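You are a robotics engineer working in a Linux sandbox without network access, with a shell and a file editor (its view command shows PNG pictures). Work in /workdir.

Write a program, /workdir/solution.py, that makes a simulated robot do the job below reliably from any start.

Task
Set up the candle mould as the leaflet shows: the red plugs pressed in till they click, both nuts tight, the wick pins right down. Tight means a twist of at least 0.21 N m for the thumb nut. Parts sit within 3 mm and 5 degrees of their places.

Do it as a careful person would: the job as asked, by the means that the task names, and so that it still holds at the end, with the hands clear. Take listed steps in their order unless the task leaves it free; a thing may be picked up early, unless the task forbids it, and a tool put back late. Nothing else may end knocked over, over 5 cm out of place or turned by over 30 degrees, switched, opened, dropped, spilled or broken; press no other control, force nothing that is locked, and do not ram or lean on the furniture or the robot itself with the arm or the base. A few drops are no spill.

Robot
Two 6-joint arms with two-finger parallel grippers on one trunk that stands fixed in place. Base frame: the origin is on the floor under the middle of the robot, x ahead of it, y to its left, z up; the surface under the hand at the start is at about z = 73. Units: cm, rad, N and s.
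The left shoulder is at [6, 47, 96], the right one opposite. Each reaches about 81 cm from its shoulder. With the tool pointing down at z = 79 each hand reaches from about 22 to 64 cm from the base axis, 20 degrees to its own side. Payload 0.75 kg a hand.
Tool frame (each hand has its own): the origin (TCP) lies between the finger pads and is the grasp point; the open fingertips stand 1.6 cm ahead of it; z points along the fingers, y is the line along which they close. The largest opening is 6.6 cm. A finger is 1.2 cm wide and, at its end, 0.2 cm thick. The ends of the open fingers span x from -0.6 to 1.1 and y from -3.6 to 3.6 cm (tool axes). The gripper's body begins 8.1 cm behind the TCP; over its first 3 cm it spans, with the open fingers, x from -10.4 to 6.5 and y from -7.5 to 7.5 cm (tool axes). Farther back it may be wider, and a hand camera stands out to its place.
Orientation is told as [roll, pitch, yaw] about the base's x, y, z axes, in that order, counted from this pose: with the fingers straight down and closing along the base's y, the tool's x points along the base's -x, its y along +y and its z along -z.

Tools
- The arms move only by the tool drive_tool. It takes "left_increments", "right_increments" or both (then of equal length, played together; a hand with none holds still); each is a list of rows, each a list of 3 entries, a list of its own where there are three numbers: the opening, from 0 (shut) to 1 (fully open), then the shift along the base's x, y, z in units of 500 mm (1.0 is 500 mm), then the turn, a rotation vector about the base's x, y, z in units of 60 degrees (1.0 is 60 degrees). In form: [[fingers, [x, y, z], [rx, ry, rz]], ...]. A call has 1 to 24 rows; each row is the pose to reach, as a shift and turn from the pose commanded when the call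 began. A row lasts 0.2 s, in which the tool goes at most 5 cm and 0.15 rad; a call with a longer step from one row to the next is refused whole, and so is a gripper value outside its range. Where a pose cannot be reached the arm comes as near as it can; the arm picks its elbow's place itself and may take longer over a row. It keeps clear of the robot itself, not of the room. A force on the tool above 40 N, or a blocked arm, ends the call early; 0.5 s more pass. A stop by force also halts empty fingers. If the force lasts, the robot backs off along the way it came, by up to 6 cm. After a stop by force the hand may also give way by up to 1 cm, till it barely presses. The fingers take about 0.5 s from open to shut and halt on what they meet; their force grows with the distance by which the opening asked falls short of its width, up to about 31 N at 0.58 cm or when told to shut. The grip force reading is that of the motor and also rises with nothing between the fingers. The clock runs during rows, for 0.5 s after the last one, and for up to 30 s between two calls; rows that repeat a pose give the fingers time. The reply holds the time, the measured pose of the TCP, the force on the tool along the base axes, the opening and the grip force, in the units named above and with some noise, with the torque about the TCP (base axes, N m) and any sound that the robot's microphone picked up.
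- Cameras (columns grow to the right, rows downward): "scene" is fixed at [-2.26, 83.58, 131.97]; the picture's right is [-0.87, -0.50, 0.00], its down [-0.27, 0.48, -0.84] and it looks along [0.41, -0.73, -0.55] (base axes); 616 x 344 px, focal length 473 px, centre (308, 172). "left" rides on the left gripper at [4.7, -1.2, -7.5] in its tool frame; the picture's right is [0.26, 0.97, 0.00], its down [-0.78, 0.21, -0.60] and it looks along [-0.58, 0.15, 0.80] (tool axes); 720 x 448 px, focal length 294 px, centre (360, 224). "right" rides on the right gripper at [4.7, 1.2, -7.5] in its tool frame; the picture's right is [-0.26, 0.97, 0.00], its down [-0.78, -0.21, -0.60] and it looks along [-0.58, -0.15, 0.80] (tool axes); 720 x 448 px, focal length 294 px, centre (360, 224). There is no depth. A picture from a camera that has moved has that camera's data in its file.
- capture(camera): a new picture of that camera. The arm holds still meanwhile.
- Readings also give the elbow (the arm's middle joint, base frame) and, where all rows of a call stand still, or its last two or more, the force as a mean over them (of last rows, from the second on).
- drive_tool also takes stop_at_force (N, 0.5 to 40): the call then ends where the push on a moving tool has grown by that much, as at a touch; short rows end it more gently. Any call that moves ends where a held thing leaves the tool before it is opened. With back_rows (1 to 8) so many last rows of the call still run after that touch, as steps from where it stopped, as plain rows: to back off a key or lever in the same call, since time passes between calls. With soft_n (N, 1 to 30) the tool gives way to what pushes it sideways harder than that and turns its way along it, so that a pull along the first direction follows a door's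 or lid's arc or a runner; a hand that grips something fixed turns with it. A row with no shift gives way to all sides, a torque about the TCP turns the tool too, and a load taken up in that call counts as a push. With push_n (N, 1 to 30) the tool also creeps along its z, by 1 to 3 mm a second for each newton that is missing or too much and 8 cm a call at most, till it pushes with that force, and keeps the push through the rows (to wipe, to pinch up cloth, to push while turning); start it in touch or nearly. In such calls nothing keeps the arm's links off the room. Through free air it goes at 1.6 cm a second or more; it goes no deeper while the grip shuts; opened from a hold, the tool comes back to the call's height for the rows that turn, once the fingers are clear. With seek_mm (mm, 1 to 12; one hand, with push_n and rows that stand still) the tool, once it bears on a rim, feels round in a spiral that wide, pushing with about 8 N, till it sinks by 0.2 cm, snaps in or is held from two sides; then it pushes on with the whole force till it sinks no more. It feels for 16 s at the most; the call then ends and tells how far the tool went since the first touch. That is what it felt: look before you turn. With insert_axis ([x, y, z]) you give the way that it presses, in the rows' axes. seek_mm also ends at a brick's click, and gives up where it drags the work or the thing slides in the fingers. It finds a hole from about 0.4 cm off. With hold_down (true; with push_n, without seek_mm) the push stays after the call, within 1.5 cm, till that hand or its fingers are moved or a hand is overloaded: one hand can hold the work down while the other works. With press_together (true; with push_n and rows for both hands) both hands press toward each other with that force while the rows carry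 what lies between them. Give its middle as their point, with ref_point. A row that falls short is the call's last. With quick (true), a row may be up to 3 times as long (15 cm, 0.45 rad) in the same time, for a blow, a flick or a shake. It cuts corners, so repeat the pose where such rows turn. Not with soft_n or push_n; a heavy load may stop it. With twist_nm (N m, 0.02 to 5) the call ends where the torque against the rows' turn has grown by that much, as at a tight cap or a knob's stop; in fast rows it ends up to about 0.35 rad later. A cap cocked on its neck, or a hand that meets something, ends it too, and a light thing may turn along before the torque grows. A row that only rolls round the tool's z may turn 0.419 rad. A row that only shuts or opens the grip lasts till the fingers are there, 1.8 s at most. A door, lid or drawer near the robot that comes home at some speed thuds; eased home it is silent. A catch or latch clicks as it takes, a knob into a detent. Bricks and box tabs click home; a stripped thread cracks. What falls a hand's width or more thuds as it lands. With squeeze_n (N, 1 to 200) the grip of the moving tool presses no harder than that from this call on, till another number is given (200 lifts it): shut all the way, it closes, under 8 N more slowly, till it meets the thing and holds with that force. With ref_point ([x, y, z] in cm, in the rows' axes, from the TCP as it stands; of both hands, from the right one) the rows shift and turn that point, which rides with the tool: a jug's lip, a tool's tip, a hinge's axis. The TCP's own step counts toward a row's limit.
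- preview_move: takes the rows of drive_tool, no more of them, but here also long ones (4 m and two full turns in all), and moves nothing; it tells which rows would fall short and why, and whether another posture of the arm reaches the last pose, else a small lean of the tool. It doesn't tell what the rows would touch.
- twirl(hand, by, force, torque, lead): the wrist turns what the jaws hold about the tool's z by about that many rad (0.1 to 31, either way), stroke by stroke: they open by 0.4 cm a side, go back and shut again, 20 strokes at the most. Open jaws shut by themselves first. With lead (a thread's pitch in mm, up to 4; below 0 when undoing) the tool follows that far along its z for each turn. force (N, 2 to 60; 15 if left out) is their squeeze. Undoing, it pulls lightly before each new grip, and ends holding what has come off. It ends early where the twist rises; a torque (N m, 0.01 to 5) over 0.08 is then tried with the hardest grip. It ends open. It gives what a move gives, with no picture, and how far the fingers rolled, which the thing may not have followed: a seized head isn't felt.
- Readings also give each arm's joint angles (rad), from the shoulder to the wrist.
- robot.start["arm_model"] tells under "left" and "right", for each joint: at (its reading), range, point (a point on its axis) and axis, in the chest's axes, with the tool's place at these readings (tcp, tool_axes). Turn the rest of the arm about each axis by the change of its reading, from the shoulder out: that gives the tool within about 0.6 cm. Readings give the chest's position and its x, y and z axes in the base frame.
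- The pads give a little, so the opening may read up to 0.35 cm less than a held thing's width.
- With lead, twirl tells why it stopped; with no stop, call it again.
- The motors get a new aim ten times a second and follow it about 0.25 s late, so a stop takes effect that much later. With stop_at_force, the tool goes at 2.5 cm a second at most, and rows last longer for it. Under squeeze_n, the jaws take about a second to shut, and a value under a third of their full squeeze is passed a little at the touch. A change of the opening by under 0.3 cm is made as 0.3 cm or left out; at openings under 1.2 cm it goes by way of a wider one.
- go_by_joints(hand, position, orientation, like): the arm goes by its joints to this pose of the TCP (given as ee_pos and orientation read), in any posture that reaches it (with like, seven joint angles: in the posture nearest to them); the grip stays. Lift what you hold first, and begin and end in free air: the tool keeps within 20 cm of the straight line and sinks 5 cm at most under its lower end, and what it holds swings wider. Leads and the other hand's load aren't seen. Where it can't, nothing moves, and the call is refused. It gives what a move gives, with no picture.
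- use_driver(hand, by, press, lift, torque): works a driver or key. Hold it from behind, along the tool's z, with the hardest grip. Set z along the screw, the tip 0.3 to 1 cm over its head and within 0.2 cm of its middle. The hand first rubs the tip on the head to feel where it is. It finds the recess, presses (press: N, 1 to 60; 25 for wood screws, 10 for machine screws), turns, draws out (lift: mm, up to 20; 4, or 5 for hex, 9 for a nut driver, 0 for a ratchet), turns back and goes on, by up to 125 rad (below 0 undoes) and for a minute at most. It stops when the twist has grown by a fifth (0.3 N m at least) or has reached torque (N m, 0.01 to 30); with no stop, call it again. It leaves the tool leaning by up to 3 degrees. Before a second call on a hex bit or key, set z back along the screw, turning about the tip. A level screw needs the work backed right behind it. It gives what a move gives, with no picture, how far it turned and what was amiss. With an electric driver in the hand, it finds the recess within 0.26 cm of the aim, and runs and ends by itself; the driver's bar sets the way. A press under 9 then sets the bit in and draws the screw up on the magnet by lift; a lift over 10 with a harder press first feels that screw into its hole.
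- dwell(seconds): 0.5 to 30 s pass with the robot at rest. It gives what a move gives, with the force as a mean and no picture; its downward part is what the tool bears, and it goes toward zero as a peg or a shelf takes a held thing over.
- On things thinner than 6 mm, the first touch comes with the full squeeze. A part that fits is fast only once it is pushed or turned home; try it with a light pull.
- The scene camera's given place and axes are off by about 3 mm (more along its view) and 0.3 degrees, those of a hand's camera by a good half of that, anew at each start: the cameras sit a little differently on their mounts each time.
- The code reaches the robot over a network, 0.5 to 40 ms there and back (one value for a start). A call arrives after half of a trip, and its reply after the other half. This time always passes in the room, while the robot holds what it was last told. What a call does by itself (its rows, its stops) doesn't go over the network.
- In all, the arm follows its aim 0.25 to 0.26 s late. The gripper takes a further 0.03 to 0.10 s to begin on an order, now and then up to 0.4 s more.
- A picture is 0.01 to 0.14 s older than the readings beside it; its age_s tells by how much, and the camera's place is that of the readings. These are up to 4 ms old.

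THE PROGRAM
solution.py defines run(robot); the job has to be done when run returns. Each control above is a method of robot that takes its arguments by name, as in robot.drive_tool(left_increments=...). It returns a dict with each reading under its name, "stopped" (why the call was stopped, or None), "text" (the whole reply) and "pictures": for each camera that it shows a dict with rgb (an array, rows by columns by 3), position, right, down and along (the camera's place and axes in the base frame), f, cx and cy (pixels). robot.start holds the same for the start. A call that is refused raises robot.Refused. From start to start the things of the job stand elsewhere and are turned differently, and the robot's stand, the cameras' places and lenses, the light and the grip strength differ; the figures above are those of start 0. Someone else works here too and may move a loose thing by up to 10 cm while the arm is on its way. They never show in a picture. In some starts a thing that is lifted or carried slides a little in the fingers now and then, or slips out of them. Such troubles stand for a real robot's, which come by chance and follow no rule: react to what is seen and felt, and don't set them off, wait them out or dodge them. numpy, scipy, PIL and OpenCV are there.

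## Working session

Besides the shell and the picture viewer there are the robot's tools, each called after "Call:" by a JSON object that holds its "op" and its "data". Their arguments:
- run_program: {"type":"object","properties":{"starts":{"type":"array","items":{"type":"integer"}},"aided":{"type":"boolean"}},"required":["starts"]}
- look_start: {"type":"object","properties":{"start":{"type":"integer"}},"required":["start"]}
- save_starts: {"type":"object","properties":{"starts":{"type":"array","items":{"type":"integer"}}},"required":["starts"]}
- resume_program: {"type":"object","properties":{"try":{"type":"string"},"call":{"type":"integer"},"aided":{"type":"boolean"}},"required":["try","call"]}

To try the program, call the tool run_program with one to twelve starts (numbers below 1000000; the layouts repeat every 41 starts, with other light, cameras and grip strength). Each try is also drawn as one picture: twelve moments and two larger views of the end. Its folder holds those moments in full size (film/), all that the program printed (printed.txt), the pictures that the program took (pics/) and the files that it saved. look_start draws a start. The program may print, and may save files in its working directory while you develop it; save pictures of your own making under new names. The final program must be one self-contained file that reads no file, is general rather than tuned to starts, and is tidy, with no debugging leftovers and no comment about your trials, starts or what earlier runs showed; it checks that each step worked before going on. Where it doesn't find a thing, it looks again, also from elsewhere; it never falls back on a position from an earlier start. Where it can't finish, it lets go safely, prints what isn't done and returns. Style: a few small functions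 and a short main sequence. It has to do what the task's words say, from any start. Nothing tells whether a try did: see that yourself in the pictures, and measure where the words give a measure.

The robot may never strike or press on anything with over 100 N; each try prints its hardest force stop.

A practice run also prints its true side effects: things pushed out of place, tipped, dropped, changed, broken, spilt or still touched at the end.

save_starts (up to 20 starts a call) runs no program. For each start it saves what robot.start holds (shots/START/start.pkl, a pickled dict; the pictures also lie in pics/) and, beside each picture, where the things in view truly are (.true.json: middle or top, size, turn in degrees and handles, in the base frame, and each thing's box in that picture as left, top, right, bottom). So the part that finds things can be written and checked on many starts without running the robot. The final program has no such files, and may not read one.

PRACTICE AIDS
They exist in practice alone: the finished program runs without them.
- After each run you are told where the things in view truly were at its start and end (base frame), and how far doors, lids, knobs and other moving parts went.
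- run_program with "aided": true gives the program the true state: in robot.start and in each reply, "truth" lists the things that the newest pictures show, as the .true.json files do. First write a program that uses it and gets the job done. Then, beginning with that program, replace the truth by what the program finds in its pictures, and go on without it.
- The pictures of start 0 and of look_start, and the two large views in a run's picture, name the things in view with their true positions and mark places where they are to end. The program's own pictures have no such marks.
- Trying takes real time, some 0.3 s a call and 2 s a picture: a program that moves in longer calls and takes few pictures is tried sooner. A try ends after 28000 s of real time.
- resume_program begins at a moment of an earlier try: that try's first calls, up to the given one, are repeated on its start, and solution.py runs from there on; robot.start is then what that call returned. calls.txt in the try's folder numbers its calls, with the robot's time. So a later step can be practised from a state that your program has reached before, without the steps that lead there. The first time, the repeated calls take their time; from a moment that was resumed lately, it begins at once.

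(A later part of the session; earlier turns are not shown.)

Call:
{"op": "run_program", "data": {"starts": [4,8,11,13,15,17,20,21,23,29,32,37], "aided": true}}

```text
start 4: the program crashed; ended at 187 s after 91 calls; force stops 0; side effects: mould tube3 on the floor; picture: runs/028_start4/film.png
truly, at the start (base frame, cm): pouring pan middle [30.9, 4.9, 73.7], turned 89.0 degrees; wick bar middle [41.4, 7.8, 73.6], turned -101.0 degrees; mould tube middle [55.7, 0.9, 77.2], turned 143.0 degrees; wick pin middle [58.2, -14.5, 80.0], turned -90.0 degrees; mould tube middle [43.9, -12.7, 77.2], turned 150.0 degrees; wick pin middle [58.2, -17.9, 80.0], turned -90.0 degrees; mould tube middle [37.3, -32.7, 77.2], turned 179.0 degrees; wick pin middle [58.2, -21.3, 80.0], turned -90.0 degrees; mould tube middle [56.7, -7.0, 77.2], turned -157.0 degrees; wick pin middle [58.2, -24.7, 80.0], turned -90.0 degrees; rubber plug middle [32.5, 38.0, 74.2], turned 30.0 degrees; rubber plug middle [35.1, 25.1, 74.2], turned 171.0 degrees; rubber plug middle [34.8, 31.1, 74.2], turned -92.0 degrees; rubber plug middle [45.3, 28.9, 74.2], turned -101.0 degrees; thumb nut middle [51.9, 26.3, 73.7], turned 85.0 degrees; thumb nut middle [55.4, 20.5, 73.7], turned 144.0 degrees
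truly, at the end (base frame, cm): pouring pan middle [30.9, 5.0, 73.7], turned 89.0 degrees; wick bar middle [41.4, 7.8, 73.6], turned -101.0 degrees; mould tube middle [37.0, -10.6, 77.2], turned 113.0 degrees; wick pin middle [58.2, -14.5, 80.0], turned -90.0 degrees; mould tube middle [43.9, -12.7, 77.2], turned 150.0 degrees; wick pin middle [58.2, -17.9, 80.0], turned -90.0 degrees; mould tube middle [37.3, -32.7, 77.2], turned 179.0 degrees; wick pin middle [58.2, -21.3, 80.0], turned -90.0 degrees; mould tube middle [44.3, 8.6, 1.7], turned -136.0 degrees; wick pin middle [58.2, -24.7, 80.0], turned -90.0 degrees; rubber plug middle [32.5, 38.0, 74.2], turned 30.0 degrees; rubber plug middle [35.1, 25.1, 74.2], turned 171.0 degrees; rubber plug middle [34.8, 31.1, 74.2], turned -92.0 degrees; rubber plug middle [45.3, 28.9, 74.2], turned -101.0 degrees; thumb nut middle [51.9, 26.3, 73.7], turned 85.0 degrees; thumb nut middle [55.4, 20.5, 73.7], turned 144.0 degrees
 recent call last):
TypeError: can't multiply sequence by non-int of type 'numpy.bool'

Traceback (most recent call last):
  File "/workdir/dev/core.py", line 1582, in move
    self.put(arm, carry.end)
    ~~~~~~~~^^^^^^^^^^^^^^^^
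  File "/workdir/dev/core.py", line 1506, in put
    self.set_down(arm, T)
    ~~~~~~~~~~~~~^^^^^^^^
  File "/workdir/dev/core.py", line 1495, in set_down
    self.bring(arm, pose(UP * HOVER) @ T)
    ~~~~~~~~~~^^^^^^^^^^^^^^^^^^^^^^^^^^^
  File "/workdir/dev/core.py", line 1392, in bring
    self.travel(arm, arm.geometry.joints(T @ inv(arm.grip)))
    ~~~~~~~~~~~^^^^^^^^^^^^^^^^^^^^^^^^^^^^^^^^^^^^^^^^^^^^^
  File "/workdir/dev/core.py", line 915, in travel
    arm.follow(path)
    ~~~~~~~~~~^^^^^^
  File "/workdir/dev/core.py", line 626, in follow
    self.send(aims + aims[-1:], **options)
    ~~~~~~~~~^^^^^^^^^^^^^^^^^^^^^^^^^^^^^
  File "/workdir/dev/core.py", line 611, in send
    raise Stopped(why)
core.Stopped: stopped in row 5 (left hand): the held thing left the tool; the commanded pose is now the measured one

During handling of the above exception, another exception occurred:

Traceback (most recent call last):
  File "solution.py", line 9, in run
    try: core.run(r)
         ~~~~~~~~^^^
  File "/workdir/dev/core.py", line 1796, in run
    job.step(kind)
    ~~~~~~~~^^^^^^
  File "/workdir/dev/core.py", line 1747, in step
    self.rescue_all()
    ~~~~~~~~~~~~~~~^^
  File "/workdir/dev/core.py", line 1742, in rescue_all
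    self.move(carry)
    ~~~~~~~~~^^^^^^^
  File "/workdir/dev/core.py", line 1592, in move
    self.recover(carry)
    ~~~~~~~~~~~~^^^^^^^
  File "/workdir/dev/core.py", line 1575, in recover
    self.find_anew(part)
    ~~~~~~~~~~~~~~^^^^^^
  File "/workdir/dev/core.py", line 1554, in find_anew
    self.search(part)
    ~~~~~~~~~~~^^^^^^
  File "/workdir/dev/core.py", line 1091, in search
    if self.review(views, lost, 0.68):
       ~~~~~~~~~~~^^^^^^^^^^^^^^^^^^^
  File "/workdir/dev/core.py", line 1078, in review
    last_seen = [lost.pose] * (kind is lost.kind and abs(apply(lost.pose, kind.skin)[:, 2].min()) < 0.4)
                ~~~~~~~~~~~~^~~~~~~~~~~~~~~~~~~~~~~~~~~~~~~~~~~~~~~~~~~~~~~~~~~~~~~~~~~~~~~~~~~~~~~~~~~~
TypeError: can't multiply sequence by non-int of type 'numpy.bool'

start 8: the program ran to its end; ended at 1395 s after 644 calls; force stops 0; side effects: none; picture: runs/028_start8/film.png
truly, at the start (base frame, cm): pouring pan middle [26.5, -4.0, 73.7], turned -90.0 degrees; wick bar middle [34.2, -3.9, 73.6], turned -96.0 degrees; mould tube middle [41.9, -33.5, 77.2], turned 156.0 degrees; wick pin middle [53.2, -19.5, 80.0], turned -90.0 degrees; mould tube middle [35.3, -27.8, 77.2], turned 163.0 degrees; wick pin middle [53.2, -22.9, 80.0], turned -90.0 degrees; mould tube middle [50.8, -3.0, 77.2], turned -13.0 degrees; wick pin middle [53.2, -26.3, 80.0], turned -90.0 degrees; mould tube middle [46.1, -25.7, 77.2], turned 57.0 degrees; wick pin middle [53.2, -29.7, 80.0], turned -90.0 degrees; rubber plug middle [30.1, 29.0, 74.2], turned -11.0 degrees; rubber plug middle [24.0, 20.2, 74.2], turned -89.0 degrees; rubber plug middle [50.3, 21.5, 74.2], turned -73.0 degrees; rubber plug middle [31.5, 19.4, 74.2], turned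 -20.0 degrees; thumb nut middle [49.2, 30.0, 73.7], turned -65.0 degrees; thumb nut middle [50.4, 6.2, 73.7], turned -111.0 degrees
truly, at the end (base frame, cm): pouring pan middle [45.2, 0.0, 84.8], turned -90.0 degrees; wick bar middle [45.2, 0.0, 86.1], turned -90.0 degrees; mould tube middle [45.3, -7.5, 79.8], turned -156.0 degrees; wick pin middle [45.3, 7.6, 82.1], turned -30.0 degrees; mould tube middle [45.2, -2.5, 79.8], turned 180.0 degrees; wick pin middle [45.2, 2.6, 82.1], turned -30.0 degrees; mould tube middle [45.2, 2.5, 79.8], turned 20.0 degrees; wick pin middle [45.2, -2.5, 82.1], turned -29.0 degrees; mould tube middle [45.2, 7.5, 79.8], turned 47.0 degrees; wick pin middle [45.2, -7.4, 82.1], turned -41.0 degrees; rubber plug middle [45.2, 2.5, 75.4], turned -23.0 degrees; rubber plug middle [45.2, 7.5, 75.4], turned 58.0 degrees; rubber plug middle [45.2, -7.5, 75.4], turned -122.0 degrees; rubber plug middle [45.2, -2.5, 75.4], turned -5.0 degrees; thumb nut middle [45.2, 11.8, 87.4], turned -141.0 degrees; thumb nut middle [45.2, -11.8, 87.4], turned 108.0 degrees
The candle mould is set up.

start 11: the program crashed; ended at 189 s after 92 calls; force stops 0; side effects: none; picture: runs/028_start11/film.png
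truly, at the start (base frame, cm): pouring pan middle [27.4, -3.6, 73.7], turned -94.0 degrees; wick bar middle [37.3, 2.4, 73.6], turned 100.0 degrees; mould tube middle [53.0, -38.6, 77.2], turned 103.0 degrees; wick pin middle [53.2, -19.5, 80.0], turned -90.0 degrees; mould tube middle [32.9, -30.0, 77.2], turned -34.0 degrees; wick pin middle [53.2, -22.9, 80.0], turned -90.0 degrees; mould tube middle [36.5, -21.4, 77.2], turned -84.0 degrees; wick pin middle [53.2, -26.3, 80.0], turned -90.0 degrees; mould tube middle [51.7, -12.8, 77.2], turned -179.0 degrees; wick pin middle [53.2, -29.7, 80.0], turned -90.0 degrees; rubber plug middle [26.8, 27.3, 74.2], turned 90.0 degrees; rubber plug middle [32.7, 28.7, 74.2], turned 80.0 degrees; rubber plug middle [41.7, 31.1, 74.2], turned -132.0 degrees; rubber plug middle [50.0, 16.4, 74.2], turned -59.0 degrees; thumb nut middle [47.7, 29.2, 73.7], turned 173.0 degrees; thumb nut middle [50.9, 23.3, 73.7], turned -16.0 degrees
truly, at the end (base frame, cm): pouring pan middle [27.4, -3.6, 73.7], turned -94.0 degrees; wick bar middle [37.3, 2.4, 73.6], turned 100.0 degrees; mould tube middle [53.0, -38.6, 77.2], turned 103.0 degrees; wick pin middle [53.2, -19.5, 80.0], turned -90.0 degrees; mould tube middle [32.9, -30.0, 77.2], turned -34.0 degrees; wick pin middle [53.2, -22.9, 80.0], turned -90.0 degrees; mould tube middle [36.5, -21.4, 77.2], turned -84.0 degrees; wick pin middle [53.2, -26.3, 80.0], turned -90.0 degrees; mould tube middle [51.7, -12.8, 77.2], turned -179.0 degrees; wick pin middle [53.2, -29.7, 80.0], turned -90.0 degrees; rubber plug middle [26.7, 26.9, 74.2], turned 100.0 degrees; rubber plug middle [32.7, 28.7, 74.2], turned 80.0 degrees; rubber plug middle [41.7, 31.1, 74.2], turned -132.0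 degrees; rubber plug middle [45.2, -7.5, 75.4], turned -41.0 degrees; thumb nut middle [47.7, 29.2, 73.7], turned 173.0 degrees; thumb nut middle [50.9, 23.3, 73.7], turned -16.0 degrees
Trying again, since the fingers got no good hold of a plug.
Traceback (most recent call last):
core.Trouble: the fingers got no good hold of a plug

During handling of the above exception, another exception occurred:

Traceback (most recent call last):
TypeError: can't multiply sequence by non-int of type 'numpy.bool'

Traceback (most recent call last):
  File "/workdir/dev/core.py", line 1581, in move
    self.pick(carry)
    ~~~~~~~~~^^^^^^^
  File "/workdir/dev/core.py", line 1386, in pick
    raise Trouble(f"the fingers got no good hold of a {kind.name}")
core.Trouble: the fingers got no good hold of a plug

During handling of the above exception, another exception occurred:

Traceback (most recent call last):
  File "solution.py", line 9, in run
    try: core.run(r)
         ~~~~~~~~^^^
  File "/workdir/dev/core.py", line 1796, in run
    job.step(kind)
    ~~~~~~~~^^^^^^
  File "/workdir/dev/core.py", line 1749, in step
    self.fill(kind, y)
    ~~~~~~~~~^^^^^^^^^
  File "/workdir/dev/core.py", line 1722, in fill
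    self.move(carry)
    ~~~~~~~~~^^^^^^^
  File "/workdir/dev/core.py", line 1592, in move
    self.recover(carry)
    ~~~~~~~~~~~~^^^^^^^
  File "/workdir/dev/core.py", line 1575, in recover
    self.find_anew(part)
    ~~~~~~~~~~~~~~^^^^^^
  File "/workdir/dev/core.py", line 1554, in find_anew
    self.search(part)
    ~~~~~~~~~~~^^^^^^
  File "/workdir/dev/core.py", line 1091, in search
    if self.review(views, lost, 0.68):
       ~~~~~~~~~~~^^^^^^^^^^^^^^^^^^^
  File "/workdir/dev/core.py", line 1078, in review
    last_seen = [lost.pose] * (kind is lost.kind and abs(apply(lost.pose, kind.skin)[:, 2].min()) < 0.4)
                ~~~~~~~~~~~~^~~~~~~~~~~~~~~~~~~~~~~~~~~~~~~~~~~~~~~~~~~~~~~~~~~~~~~~~~~~~~~~~~~~~~~~~~~~
TypeError: can't multiply sequence by non-int of type 'numpy.bool'

start 13: the program ran to its end; ended at 1290 s after 589 calls; force stops 0; side effects: none; picture: runs/028_start13/film.png
truly, at the start (base frame, cm): pouring pan middle [26.5, -1.9, 73.7], turned -86.0 degrees; wick bar middle [35.4, 5.4, 73.6], turned -85.0 degrees; mould tube middle [57.5, -37.5, 77.2], turned 152.0 degrees; wick pin middle [53.2, -19.5, 80.0], turned -90.0 degrees; mould tube middle [42.9, -24.7, 77.2], turned -136.0 degrees; wick pin middle [53.2, -22.9, 80.0], turned -90.0 degrees; mould tube middle [32.0, -27.6, 77.2], turned -108.0 degrees; wick pin middle [53.2, -26.3, 80.0], turned -90.0 degrees; mould tube middle [33.5, -41.0, 77.2], turned -5.0 degrees; wick pin middle [53.2, -29.7, 80.0], turned -90.0 degrees; rubber plug middle [26.3, 28.5, 74.2], turned -85.0 degrees; rubber plug middle [25.3, 18.8, 74.2], turned -102.0 degrees; rubber plug middle [49.0, 27.7, 74.2], turned -1.0 degrees; rubber plug middle [35.8, 25.0, 74.2],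 turned -24.0 degrees; thumb nut middle [58.3, 28.2, 73.7], turned 73.0 degrees; thumb nut middle [48.6, 20.6, 73.7], turned 14.0 degrees
truly, at the end (base frame, cm): pouring pan middle [45.2, -0.1, 84.8], turned -90.0 degrees; wick bar middle [45.2, -0.1, 86.1], turned -90.0 degrees; mould tube middle [45.2, -2.5, 79.8], turned -171.0 degrees; wick pin middle [45.3, 7.5, 82.1], turned -30.0 degrees; mould tube middle [45.1, 7.5, 79.8], turned -77.0 degrees; wick pin middle [45.3, 2.5, 82.1], turned -29.0 degrees; mould tube middle [45.2, 2.5, 79.8], turned -94.0 degrees; wick pin middle [45.3, -2.5, 82.1], turned -29.0 degrees; mould tube middle [45.2, -7.5, 79.8], turned 52.0 degrees; wick pin middle [45.2, -7.5, 82.1], turned -42.0 degrees; rubber plug middle [45.2, 2.5, 75.4], turned -42.0 degrees; rubber plug middle [45.2, 7.5, 75.4], turned 41.0 degrees; rubber plug middle [45.2, -2.5, 75.4], turned -29.0 degrees; rubber plug middle [45.2, -7.5, 75.4], turned -16.0 degrees; thumb nut middle [45.2, 11.8, 87.4], turned -21.0 degrees; thumb nut middle [45.2, -11.8, 87.4], turned -64.0 degrees
The candle mould is set up.

start 15: the program crashed; ended at 204 s after 97 calls; force stops 0; side effects: none; picture: runs/028_start15/film.png
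truly, at the start (base frame, cm): wick bar middle [30.3, -0.5, 73.6], turned -81.0 degrees; mould tube middle [47.0, -2.3, 77.2], turned -73.0 degrees; wick pin middle [48.2, -19.5, 80.0], turned -90.0 degrees; mould tube middle [32.6, -38.5, 77.2], turned -175.0 degrees; wick pin middle [48.2, -22.9, 80.0], turned -90.0 degrees; mould tube middle [30.2, -18.5, 77.2], turned 7.0 degrees; wick pin middle [48.2, -26.3, 80.0], turned -90.0 degrees; mould tube middle [27.8, -27.8, 77.2], turned -55.0 degrees; wick pin middle [48.2, -29.7, 80.0], turned -90.0 degrees; rubber plug middle [21.9, 29.7, 74.2], turned -102.0 degrees; rubber plug middle [35.8, 27.4, 74.2], turned 35.0 degrees; rubber plug middle [48.0, 12.5, 74.2], turned 173.0 degrees; thumb nut middle [48.3, 30.0, 73.7], turned 114.0 degrees; thumb nut middle [47.4, 6.2, 73.7], turned 67.0 degrees; mould leaflet middle [62.3, -0.4, 86.3], turned -92.0 degrees
truly, at the end (base frame, cm): pouring pan middle [21.6, 0.6, 73.7], turned -89.0 degrees; wick bar middle [30.3, -0.5, 73.6], turned -81.0 degrees; mould tube middle [47.0, -2.3, 77.2], turned -73.0 degrees; wick pin middle [48.2, -19.5, 80.0], turned -90.0 degrees; mould tube middle [32.6, -38.5, 77.2], turned -175.0 degrees; wick pin middle [48.2, -22.9, 80.0], turned -90.0 degrees; mould tube middle [30.2, -18.5, 77.2], turned 7.0 degrees; wick pin middle [48.2, -26.3, 80.0], turned -90.0 degrees; mould tube middle [27.8, -27.8, 77.2], turned -55.0 degrees; wick pin middle [48.2, -29.7, 80.0], turned -90.0 degrees; rubber plug middle [21.9, 29.7, 74.2], turned -102.0 degrees; rubber plug middle [21.5, 19.3, 74.2], turned -159.0 degrees; rubber plug middle [35.8, 27.4, 74.2], turned 35.0 degrees; rubber plug middle [40.2, -7.5, 75.5], turned -160.0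 degrees; thumb nut middle [48.3, 30.0, 73.7], turned 114.0 degrees; thumb nut middle [27.4, 17.4, 73.7], turned 59.0 degrees
 handling of the above exception, another exception occurred:

Traceback (most recent call last):
TypeError: can't multiply sequence by non-int of type 'numpy.bool'

Traceback (most recent call last):
  File "/workdir/dev/core.py", line 1582, in move
    self.put(arm, carry.end)
    ~~~~~~~~^^^^^^^^^^^^^^^^
  File "/workdir/dev/core.py", line 1503, in put
    self.enter(arm, T)
    ~~~~~~~~~~^^^^^^^^
  File "/workdir/dev/core.py", line 1457, in enter
    arm.settle(self.over(arm, T, mouth + 0.3, x, y), self.feet(arm), kind.care)
    ~~~~~~~~~~^^^^^^^^^^^^^^^^^^^^^^^^^^^^^^^^^^^^^^^^^^^^^^^^^^^^^^^^^^^^^^^^^
  File "/workdir/dev/core.py", line 651, in settle
    self.follow([run_up, goal], 0.3)
    ~~~~~~~~~~~^^^^^^^^^^^^^^^^^^^^^
  File "/workdir/dev/core.py", line 626, in follow
    self.send(aims + aims[-1:], **options)
    ~~~~~~~~~^^^^^^^^^^^^^^^^^^^^^^^^^^^^^
  File "/workdir/dev/core.py", line 611, in send
    raise Stopped(why)
core.Stopped: stopped in row 8 (left hand): the held thing left the tool; the commanded pose is now the measured one

During handling of the above exception, another exception occurred:

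Traceback (most recent call last):
  File "solution.py", line 9, in run
    try: core.run(r)
         ~~~~~~~~^^^
  File "/workdir/dev/core.py", line 1796, in run
    job.step(kind)
    ~~~~~~~~^^^^^^
  File "/workdir/dev/core.py", line 1749, in step
    self.fill(kind, y)
    ~~~~~~~~~^^^^^^^^^
  File "/workdir/dev/core.py", line 1722, in fill
    self.move(carry)
    ~~~~~~~~~^^^^^^^
  File "/workdir/dev/core.py", line 1592, in move
    self.recover(carry)
    ~~~~~~~~~~~~^^^^^^^
  File "/workdir/dev/core.py", line 1575, in recover
    self.find_anew(part)
    ~~~~~~~~~~~~~~^^^^^^
  File "/workdir/dev/core.py", line 1554, in find_anew
    self.search(part)
    ~~~~~~~~~~~^^^^^^
  File "/workdir/dev/core.py", line 1091, in search
    if self.review(views, lost, 0.68):
       ~~~~~~~~~~~^^^^^^^^^^^^^^^^^^^
  File "/workdir/dev/core.py", line 1078, in review
    last_seen = [lost.pose] * (kind is lost.kind and abs(apply(lost.pose, kind.skin)[:, 2].min()) < 0.4)
                ~~~~~~~~~~~~^~~~~~~~~~~~~~~~~~~~~~~~~~~~~~~~~~~~~~~~~~~~~~~~~~~~~~~~~~~~~~~~~~~~~~~~~~~~
TypeError: can't multiply sequence by non-int of type 'numpy.bool'

start 17: the program ran to its end; ended at 1471 s after 691 calls; force stops 0; side effects: none; picture: runs/028_start17/film.png
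truly, at the start (base frame, cm): pouring pan middle [32.7, -6.6, 73.7], turned -96.0 degrees; wick bar middle [39.8, -5.7, 73.6], turned -92.0 degrees; mould tube middle [43.8, -30.9, 77.2], turned -97.0 degrees; wick pin middle [58.2, -24.5, 80.0], turned -90.0 degrees; mould tube middle [30.9, -29.6, 77.2], turned -48.0 degrees; wick pin middle [58.2, -27.9, 80.0], turned -90.0 degrees; mould tube middle [48.1, -45.2, 77.2], turned -100.0 degrees; wick pin middle [58.2, -31.3, 80.0], turned -90.0 degrees; mould tube middle [56.1, -11.8, 77.2], turned -87.0 degrees; wick pin middle [58.2, -34.7, 80.0], turned -90.0 degrees; rubber plug middle [32.6, 22.0, 74.2], turned -92.0 degrees; rubber plug middle [34.0, 12.5, 74.2], turned 97.0 degrees; rubber plug middle [40.6, 23.5, 74.2], turned -108.0 degrees; rubber plug middle [44.9, 12.8, 74.2], turned -32.0 degrees; thumb nut middle [47.6, 22.6, 73.7], turned 153.0 degrees; thumb nut middle [44.9, 5.5, 73.7], turned -131.0 degrees
truly, at the end (base frame, cm): pouring pan middle [50.3, -4.9, 84.8], turned 90.0 degrees; wick bar middle [50.1, -4.9, 86.1], turned -90.0 degrees; mould tube middle [50.2, 2.5, 79.8], turned -119.0 degrees; wick pin middle [50.0, 2.5, 82.1], turned -16.0 degrees; mould tube middle [50.2, -7.5, 79.8], turned -29.0 degrees; wick pin middle [50.2, -2.4, 82.1], turned -30.0 degrees; mould tube middle [50.2, -12.5, 79.8], turned -17.0 degrees; wick pin middle [50.2, -7.5, 82.1], turned -28.0 degrees; mould tube middle [50.2, -2.5, 79.8], turned -53.0 degrees; rubber plug middle [50.2, -2.5, 75.4], turned -28.0 degrees; rubber plug middle [50.2, -7.5, 75.4], turned 39.0 degrees; rubber plug middle [50.2, 2.5, 75.4], turned -66.0 degrees; rubber plug middle [50.2, -12.5, 75.4], turned -99.0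 degrees; thumb nut middle [50.2, 6.8, 87.4], turned 46.0 degrees; thumb nut middle [50.2, -16.8, 87.4], turned -153.0 degrees; tea packet middle [33.7, -54.0, 73.9], turned -90.0 degrees
The candle mould is set up.

start 20: the program crashed; ended at 171 s after 87 calls; force stops 0; side effects: none; picture: runs/028_start20/film.png
truly, at the start (base frame, cm): pouring pan middle [28.5, -6.0, 73.7], turned -66.0 degrees; wick bar middle [45.8, 14.6, 73.6], turned -93.0 degrees; mould tube middle [28.1, -28.8, 77.2], turned 3.0 degrees; wick pin middle [48.2, -14.5, 80.0], turned -90.0 degrees; mould tube middle [37.0, -37.5, 77.2], turned -3.0 degrees; wick pin middle [48.2, -17.9, 80.0], turned -90.0 degrees; mould tube middle [42.2, -15.2, 77.2], turned -47.0 degrees; wick pin middle [48.2, -21.3, 80.0], turned -90.0 degrees; mould tube middle [42.3, -30.4, 77.2], turned 168.0 degrees; wick pin middle [48.2, -24.7, 80.0], turned -90.0 degrees; rubber plug middle [22.8, 32.9, 74.2], turned -79.0 degrees; rubber plug middle [28.9, 32.5, 74.2], turned 176.0 degrees; rubber plug middle [24.3, 12.7, 74.2], turned 178.0 degrees; thumb nut middle [41.0, 34.6, 73.7], turned -62.0 degrees; thumb nut middle [39.1, 26.9, 73.7], turned 17.0 degrees; mould leaflet middle [61.9, 1.5, 86.3], turned -90.0 degrees
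truly, at the end (base frame, cm): pouring pan middle [28.5, -6.0, 73.7], turned -66.0 degrees; wick bar middle [45.8, 14.6, 73.6], turned -93.0 degrees; mould tube middle [28.1, -28.8, 77.2], turned 3.0 degrees; wick pin middle [48.2, -14.5, 80.0], turned -90.0 degrees; mould tube middle [37.0, -37.5, 77.2], turned -3.0 degrees; wick pin middle [48.2, -17.9, 80.0], turned -90.0 degrees; mould tube middle [42.2, -15.2, 77.2], turned -47.0 degrees; wick pin middle [48.2, -21.3, 80.0], turned -90.0 degrees; mould tube middle [42.3, -30.4, 77.2], turned 168.0 degrees; wick pin middle [48.2, -24.7, 80.0], turned -90.0 degrees; rubber plug middle [22.8, 32.9, 74.2], turned -79.0 degrees; rubber plug middle [20.7, 22.6, 74.2], turned 149.0 degrees; rubber plug middle [28.2, 23.7, 74.2], turned 170.0 degrees; rubber plug middle [40.2, -2.5, 75.4], turned -93.0 degrees; thumb nut middle [41.0, 34.6, 73.7], turned -62.0 degrees; thumb nut middle [39.1, 26.9, 73.7], turned 17.0 degrees
Trying again, since a plug is not where it was.
Traceback (most recent call last):
core.Lost: a plug is not where it was

During handling of the above exception, another exception occurred:

Traceback (most recent call last):
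TypeError: can't multiply sequence by non-int of type 'numpy.bool'

Traceback (most recent call last):
  File "/workdir/dev/core.py", line 1581, in move
    self.pick(carry)
    ~~~~~~~~~^^^^^^^
  File "/workdir/dev/core.py", line 1381, in pick
    part.pose = self.locate(arm, part, carry.start)
                ~~~~~~~~~~~^^^^^^^^^^^^^^^^^^^^^^^^
  File "/workdir/dev/core.py", line 1371, in locate
    raise Lost(f"a {kind.name} is not where it was")
core.Lost: a plug is not where it was

During handling of the above exception, another exception occurred:

Traceback (most recent call last):
  File "solution.py", line 9, in run
    try: core.run(r)
         ~~~~~~~~^^^
  File "/workdir/dev/core.py", line 1796, in run
    job.step(kind)
    ~~~~~~~~^^^^^^
  File "/workdir/dev/core.py", line 1749, in step
    self.fill(kind, y)
    ~~~~~~~~~^^^^^^^^^
  File "/workdir/dev/core.py", line 1722, in fill
    self.move(carry)
    ~~~~~~~~~^^^^^^^
  File "/workdir/dev/core.py", line 1592, in move
    self.recover(carry)
    ~~~~~~~~~~~~^^^^^^^
  File "/workdir/dev/core.py", line 1575, in recover
    self.find_anew(part)
    ~~~~~~~~~~~~~~^^^^^^
  File "/workdir/dev/core.py", line 1554, in find_anew
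    self.search(part)
    ~~~~~~~~~~~^^^^^^
  File "/workdir/dev/core.py", line 1091, in search
    if self.review(views, lost, 0.68):
       ~~~~~~~~~~~^^^^^^^^^^^^^^^^^^^
  File "/workdir/dev/core.py", line 1078, in review
    last_seen = [lost.pose] * (kind is lost.kind and abs(apply(lost.pose, kind.skin)[:, 2].min()) < 0.4)
                ~~~~~~~~~~~~^~~~~~~~~~~~~~~~~~~~~~~~~~~~~~~~~~~~~~~~~~~~~~~~~~~~~~~~~~~~~~~~~~~~~~~~~~~~
TypeError: can't multiply sequence by non-int of type 'numpy.bool'

start 21: the program crashed; ended at 222 s after 110 calls; force stops 0; side effects: mould plug0 on the floor; picture: runs/028_start21/film.png
truly, at the start (base frame, cm): pouring pan middle [27.5, -9.7, 73.7], turned -84.0 degrees; wick bar middle [35.8, -8.5, 73.6], turned -86.0 degrees; mould tube middle [46.1, -33.9, 77.2], turned -153.0 degrees; wick pin middle [53.2, -19.5, 80.0], turned -90.0 degrees; mould tube middle [29.3, -38.5, 77.2], turned 125.0 degrees; wick pin middle [53.2, -22.9, 80.0], turned -90.0 degrees; mould tube middle [51.0, -5.9, 77.2], turned 9.0 degrees; wick pin middle [53.2, -26.3, 80.0], turned -90.0 degrees; mould tube middle [38.2, -26.5, 77.2], turned 10.0 degrees; wick pin middle [53.2, -29.7, 80.0], turned -90.0 degrees; rubber plug middle [27.7, 26.2, 74.2], turned -111.0 degrees; rubber plug middle [35.3, 14.5, 74.2], turned -94.0 degrees; rubber plug middle [39.0, 27.9, 74.2], turned -82.0 degrees; rubber plug middle [28.3, 18.8, 74.2], turned -45.0 degrees; thumb nut middle [51.0, 25.9, 73.7], turned 39.0 degrees; thumb nut middle [51.1, 20.0, 73.7], turned -27.0 degrees
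truly, at the end (base frame, cm): pouring pan middle [27.5, -9.7, 73.7], turned -84.0 degrees; wick bar middle [35.8, -8.5, 73.6], turned -86.0 degrees; mould tube middle [46.1, -33.9, 77.2], turned -153.0 degrees; wick pin middle [53.2, -19.5, 80.0], turned -90.0 degrees; mould tube middle [29.3, -38.5, 77.2], turned 125.0 degrees; wick pin middle [53.2, -22.9, 80.0], turned -90.0 degrees; mould tube middle [51.0, -5.9, 77.2], turned 9.0 degrees; wick pin middle [53.2, -26.3, 80.0], turned -90.0 degrees; mould tube middle [38.2, -26.5, 77.2], turned 10.0 degrees; wick pin middle [53.2, -29.7, 80.0], turned -90.0 degrees; rubber plug middle [40.2, 118.6, 1.2], turned 149.0 degrees; rubber plug middle [45.2, -7.5, 75.4], turned -51.0 degrees; rubber plug middle [39.0, 27.9, 74.2], turned -82.0 degrees; rubber plug middle [45.2, -2.5, 75.4], turned -8.0 degrees; thumb nut middle [51.0, 25.9, 73.7], turned 39.0 degrees; thumb nut middle [51.1, 20.0, 73.7], turned -27.0 degrees
Trying again, since the fingers got no good hold of a plug.
Traceback (most recent call last):
core.Trouble: the fingers got no good hold of a plug

During handling of the above exception, another exception occurred:

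Traceback (most recent call last):
TypeError: can't multiply sequence by non-int of type 'numpy.bool'

Traceback (most recent call last):
  File "/workdir/dev/core.py", line 1581, in move
    self.pick(carry)
    ~~~~~~~~~^^^^^^^
  File "/workdir/dev/core.py", line 1386, in pick
    raise Trouble(f"the fingers got no good hold of a {kind.name}")
core.Trouble: the fingers got no good hold of a plug

During handling of the above exception, another exception occurred:

Traceback (most recent call last):
  File "solution.py", line 9, in run
    try: core.run(r)
         ~~~~~~~~^^^
  File "/workdir/dev/core.py", line 1796, in run
    job.step(kind)
    ~~~~~~~~^^^^^^
  File "/workdir/dev/core.py", line 1749, in step
    self.fill(kind, y)
    ~~~~~~~~~^^^^^^^^^
  File "/workdir/dev/core.py", line 1722, in fill
    self.move(carry)
    ~~~~~~~~~^^^^^^^
  File "/workdir/dev/core.py", line 1592, in move
    self.recover(carry)
    ~~~~~~~~~~~~^^^^^^^
  File "/workdir/dev/core.py", line 1575, in recover
    self.find_anew(part)
    ~~~~~~~~~~~~~~^^^^^^
  File "/workdir/dev/core.py", line 1554, in find_anew
    self.search(part)
    ~~~~~~~~~~~^^^^^^
  File "/workdir/dev/core.py", line 1091, in search
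    if self.review(views, lost, 0.68):
       ~~~~~~~~~~~^^^^^^^^^^^^^^^^^^^
  File "/workdir/dev/core.py", line 1078, in review
    last_seen = [lost.pose] * (kind is lost.kind and abs(apply(lost.pose, kind.skin)[:, 2].min()) < 0.4)
                ~~~~~~~~~~~~^~~~~~~~~~~~~~~~~~~~~~~~~~~~~~~~~~~~~~~~~~~~~~~~~~~~~~~~~~~~~~~~~~~~~~~~~~~~
TypeError: can't multiply sequence by non-int of type 'numpy.bool'

start 23: the program ran to its end; ended at 1316 s after 605 calls; force stops 0; side effects: none; picture: runs/028_start23/film.png
truly, at the start (base frame, cm): pouring pan middle [25.3, -2.9, 73.7], turned -88.0 degrees; wick bar middle [34.6, -2.4, 73.6], turned -98.0 degrees; mould tube middle [41.4, -37.0, 77.2], turned 130.0 degrees; wick pin middle [53.2, -19.5, 80.0], turned -90.0 degrees; mould tube middle [43.2, -27.2, 77.2], turned 30.0 degrees; wick pin middle [53.2, -22.9, 80.0], turned -90.0 degrees; mould tube middle [33.4, -20.3, 77.2], turned -53.0 degrees; wick pin middle [53.2, -26.3, 80.0], turned -90.0 degrees; mould tube middle [29.9, -35.2, 77.2], turned 113.0 degrees; wick pin middle [53.2, -29.7, 80.0], turned -90.0 degrees; rubber plug middle [33.9, 30.4, 74.2], turned 41.0 degrees; rubber plug middle [30.7, 17.5, 74.2], turned -59.0 degrees; rubber plug middle [44.6, 21.3, 74.2], turned -75.0 degrees; rubber plug middle [41.0, 29.0, 74.2], turned -60.0 degrees; thumb nut middle [51.2, 21.5, 73.7], turned 178.0 degrees; thumb nut middle [52.0, 15.8, 73.7], turned 116.0 degrees
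truly, at the end (base frame, cm): pouring pan middle [45.2, -0.1, 84.8], turned -90.0 degrees; wick bar middle [45.1, 0.0, 86.1], turned -90.0 degrees; mould tube middle [45.2, -7.5, 79.8], turned -177.0 degrees; wick pin middle [45.1, 7.4, 82.1], turned -30.0 degrees; mould tube middle [45.2, 2.5, 79.8], turned 66.0 degrees; wick pin middle [45.2, 2.5, 82.1], turned -28.0 degrees; mould tube middle [45.2, 7.5, 79.8], turned -90.0 degrees; mould tube middle [45.2, -2.5, 79.8], turned 136.0 degrees; wick pin middle [45.2, -7.5, 82.1], turned -65.0 degrees; rubber plug middle [45.2, 7.5, 75.4], turned 74.0 degrees; rubber plug middle [45.2, -2.5, 75.4], turned -86.0 degrees; rubber plug middle [45.2, -7.5, 75.4], turned -45.0 degrees; rubber plug middle [45.2, 2.5, 75.4], turned -94.0 degrees; thumb nut middle [45.2, 11.8, 87.4], turned 93.0 degrees; thumb nut middle [45.2, -11.8, 87.4], turned 86.0 degrees; tea packet middle [28.7, -49.0, 73.9], turned -90.0 degrees
The candle mould is set up.

start 29: the program crashed; ended at 143 s after 71 calls; force stops 0; side effects: none; picture: runs/028_start29/film.png
truly, at the start (base frame, cm): pouring pan middle [21.2, 2.6, 73.7], turned -92.0 degrees; wick bar middle [31.4, 4.5, 73.6], turned -100.0 degrees; mould tube middle [30.0, -25.0, 77.2], turned -146.0 degrees; wick pin middle [48.2, -14.5, 80.0], turned -90.0 degrees; mould tube middle [33.2, -17.7, 77.2], turned 144.0 degrees; wick pin middle [48.2, -17.9, 80.0], turned -90.0 degrees; mould tube middle [47.0, 7.1, 77.2], turned -57.0 degrees; wick pin middle [48.2, -21.3, 80.0], turned -90.0 degrees; mould tube middle [40.4, -19.5, 77.2], turned -36.0 degrees; wick pin middle [48.2, -24.7, 80.0], turned -90.0 degrees; rubber plug middle [20.4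, 30.8, 74.2], turned 61.0 degrees; rubber plug middle [20.4, 20.8, 74.2], turned 103.0 degrees; rubber plug middle [39.5, 33.1, 74.2], turned -39.0 degrees; rubber plug middle [28.6, 25.9, 74.2], turned -64.0 degrees; thumb nut middle [47.2, 33.4, 73.7], turned 115.0 degrees; thumb nut middle [41.2, 26.3, 73.7], turned 76.0 degrees
truly, at the end (base frame, cm): pouring pan middle [21.2, 2.6, 73.7], turned -92.0 degrees; wick bar middle [28.3, -2.1, 73.6], turned -100.0 degrees; mould tube middle [30.0, -25.0, 77.2], turned -146.0 degrees; wick pin middle [48.2, -14.5, 80.0], turned -90.0 degrees; mould tube middle [33.2, -17.7, 77.2], turned 144.0 degrees; wick pin middle [48.2, -17.9, 80.0], turned -90.0 degrees; mould tube middle [47.0, 7.1, 77.2], turned -57.0 degrees; wick pin middle [48.2, -21.3, 80.0], turned -90.0 degrees; mould tube middle [40.4, -19.5, 77.2], turned -36.0 degrees; wick pin middle [48.2, -24.7, 80.0], turned -90.0 degrees; rubber plug middle [20.4, 30.8, 74.2], turned 61.0 degrees; rubber plug middle [20.4, 20.8, 74.2], turned 103.0 degrees; rubber plug middle [39.5, 33.1, 74.2], turned -39.0 degrees; rubber plug middle [28.6, 25.9, 74.2], turned -64.0 degrees; thumb nut middle [47.2, 33.4, 73.7], turned 115.0 degrees; thumb nut middle [41.2, 26.3, 73.7], turned 76.0 degrees
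Trying again, since a bar is not where it was.
Traceback (most recent call last):
core.Lost: a bar is not where it was

During handling of the above exception, another exception occurred:

Traceback (most recent call last):
TypeError: can't multiply sequence by non-int of type 'numpy.bool'

Traceback (most recent call last):
  File "/workdir/dev/core.py", line 1581, in move
    self.pick(carry)
    ~~~~~~~~~^^^^^^^
  File "/workdir/dev/core.py", line 1381, in pick
    part.pose = self.locate(arm, part, carry.start)
                ~~~~~~~~~~~^^^^^^^^^^^^^^^^^^^^^^^^
  File "/workdir/dev/core.py", line 1371, in locate
    raise Lost(f"a {kind.name} is not where it was")
core.Lost: a bar is not where it was

During handling of the above exception, another exception occurred:

Traceback (most recent call last):
  File "solution.py", line 9, in run
    try: core.run(r)
         ~~~~~~~~^^^
  File "/workdir/dev/core.py", line 1796, in run
    job.step(kind)
    ~~~~~~~~^^^^^^
  File "/workdir/dev/core.py", line 1747, in step
    self.rescue_all()
    ~~~~~~~~~~~~~~~^^
  File "/workdir/dev/core.py", line 1742, in rescue_all
    self.move(carry)
    ~~~~~~~~~^^^^^^^
  File "/workdir/dev/core.py", line 1592, in move
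    self.recover(carry)
    ~~~~~~~~~~~~^^^^^^^
  File "/workdir/dev/core.py", line 1575, in recover
    self.find_anew(part)
    ~~~~~~~~~~~~~~^^^^^^
  File "/workdir/dev/core.py", line 1554, in find_anew
    self.search(part)
    ~~~~~~~~~~~^^^^^^
  File "/workdir/dev/core.py", line 1091, in search
    if self.review(views, lost, 0.68):
       ~~~~~~~~~~~^^^^^^^^^^^^^^^^^^^
  File "/workdir/dev/core.py", line 1078, in review
    last_seen = [lost.pose] * (kind is lost.kind and abs(apply(lost.pose, kind.skin)[:, 2].min()) < 0.4)
                ~~~~~~~~~~~~^~~~~~~~~~~~~~~~~~~~~~~~~~~~~~~~~~~~~~~~~~~~~~~~~~~~~~~~~~~~~~~~~~~~~~~~~~~~
TypeError: can't multiply sequence by non-int of type 'numpy.bool'

start 32: the program ran to its end; ended at 1403 s after 646 calls; force stops 0; side effects: none; picture: runs/028_start32/film.png
truly, at the start (base frame, cm): pouring pan middle [26.9, 0.6, 73.7], turned -95.0 degrees; wick bar middle [36.6, -2.1, 73.6], turned -93.0 degrees; mould tube middle [51.9, -37.0, 77.2], turned -55.0 degrees; wick pin middle [53.2, -19.5, 80.0], turned -90.0 degrees; mould tube middle [28.9, -22.9, 77.2], turned 179.0 degrees; wick pin middle [53.2, -22.9, 80.0], turned -90.0 degrees; mould tube middle [36.5, -20.1, 77.2], turned 22.0 degrees; wick pin middle [53.2, -26.3, 80.0], turned -90.0 degrees; mould tube middle [43.2, -23.9, 77.2], turned 162.0 degrees; wick pin middle [53.2, -29.7, 80.0], turned -90.0 degrees; rubber plug middle [29.3, 28.1, 74.2], turned 61.0 degrees; rubber plug middle [26.2, 20.5, 74.2], turned -98.0 degrees; rubber plug middle [38.9, 28.8, 74.2], turned -66.0 degrees; rubber plug middle [44.6, 21.2, 74.2], turned -110.0 degrees; thumb nut middle [51.4, 20.2, 73.7], turned 72.0 degrees; thumb nut middle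 [51.6, 2.0, 73.7], turned 136.0 degrees
truly, at the end (base frame, cm): pouring pan middle [45.3, 0.0, 84.8], turned -90.0 degrees; wick bar middle [45.2, -0.1, 86.1], turned -90.0 degrees; mould tube middle [45.2, -7.5, 79.8], turned 16.0 degrees; wick pin middle [45.2, 7.5, 82.1], turned -30.0 degrees; mould tube middle [45.2, -2.5, 79.8], turned -167.0 degrees; wick pin middle [45.2, 2.5, 82.1], turned -29.0 degrees; mould tube middle [45.2, 7.5, 79.8], turned 83.0 degrees; wick pin middle [45.3, -2.5, 82.1], turned -29.0 degrees; mould tube middle [45.2, 2.5, 79.8], turned -177.0 degrees; wick pin middle [45.3, -7.5, 82.1], turned -65.0 degrees; rubber plug middle [45.2, -2.5, 75.4], turned 24.0 degrees; rubber plug middle [45.2, 2.5, 75.4], turned -93.0 degrees; rubber plug middle [45.2, 7.5, 75.4], turned -58.0 degrees; rubber plug middle [45.2, -7.5, 75.4], turned -81.0 degrees; thumb nut middle [45.2, -11.8, 87.4], turned -4.0 degrees; thumb nut middle [45.2, 11.8, 87.4], turned 63.0 degrees
The candle mould is set up.

start 37: the program ran to its end; ended at 1471 s after 675 calls; force stops 0; side effects: none; picture: runs/028_start37/film.png
truly, at the start (base frame, cm): pouring pan middle [32.0, 3.3, 73.7], turned -99.0 degrees; wick bar middle [41.0, 2.6, 73.6], turned -98.0 degrees; mould tube middle [67.9, -21.6, 77.2], turned 159.0 degrees; wick pin middle [58.2, -14.5, 80.0], turned -90.0 degrees; mould tube middle [38.0, -26.4, 77.2], turned 146.0 degrees; wick pin middle [58.2, -17.9, 80.0], turned -90.0 degrees; mould tube middle [36.0, -33.6, 77.2], turned 86.0 degrees; wick pin middle [58.2, -21.3, 80.0], turned -90.0 degrees; mould tube middle [53.6, -19.7, 77.2], turned -136.0 degrees; wick pin middle [58.2, -24.7, 80.0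], turned -90.0 degrees; rubber plug middle [30.8, 33.8, 74.2], turned 87.0 degrees; rubber plug middle [31.9, 22.4, 74.2], turned -108.0 degrees; rubber plug middle [41.9, 31.0, 74.2], turned -180.0 degrees; rubber plug middle [38.9, 22.5, 74.2], turned 134.0 degrees; thumb nut middle [48.2, 33.4, 73.7], turned 31.0 degrees; thumb nut middle [53.8, 23.3, 73.7], turned -169.0 degrees
truly, at the end (base frame, cm): pouring pan middle [50.2, 4.9, 84.8], turned -90.0 degrees; wick bar middle [50.2, 5.0, 86.1], turned -90.0 degrees; mould tube middle [50.2, -2.5, 79.8], turned -164.0 degrees; wick pin middle [50.3, 2.6, 82.1], turned -25.0 degrees; mould tube middle [50.1, 12.5, 79.8], turned -170.0 degrees; wick pin middle [50.1, -2.5, 82.1], turned -49.0 degrees; mould tube middle [50.2, 2.5, 79.8], turned 75.0 degrees; wick pin middle [50.2, 7.4, 82.1], turned -101.0 degrees; mould tube middle [50.2, 7.5, 79.8], turned -79.0 degrees; wick pin middle [50.2, 12.5, 82.1], turned -108.0 degrees; rubber plug middle [50.2, 12.5, 75.4], turned 160.0 degrees; rubber plug middle [50.2, 7.5, 75.4], turned -119.0 degrees; rubber plug middle [50.2, 2.5, 75.4], turned 172.0 degrees; rubber plug middle [50.2, -2.5, 75.4], turned 176.0 degrees; thumb nut middle [50.2, 16.8, 87.4], turned -21.0 degrees; thumb nut middle [50.2, -6.8, 87.4], turned 102.0 degrees
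The candle mould is set up.
```

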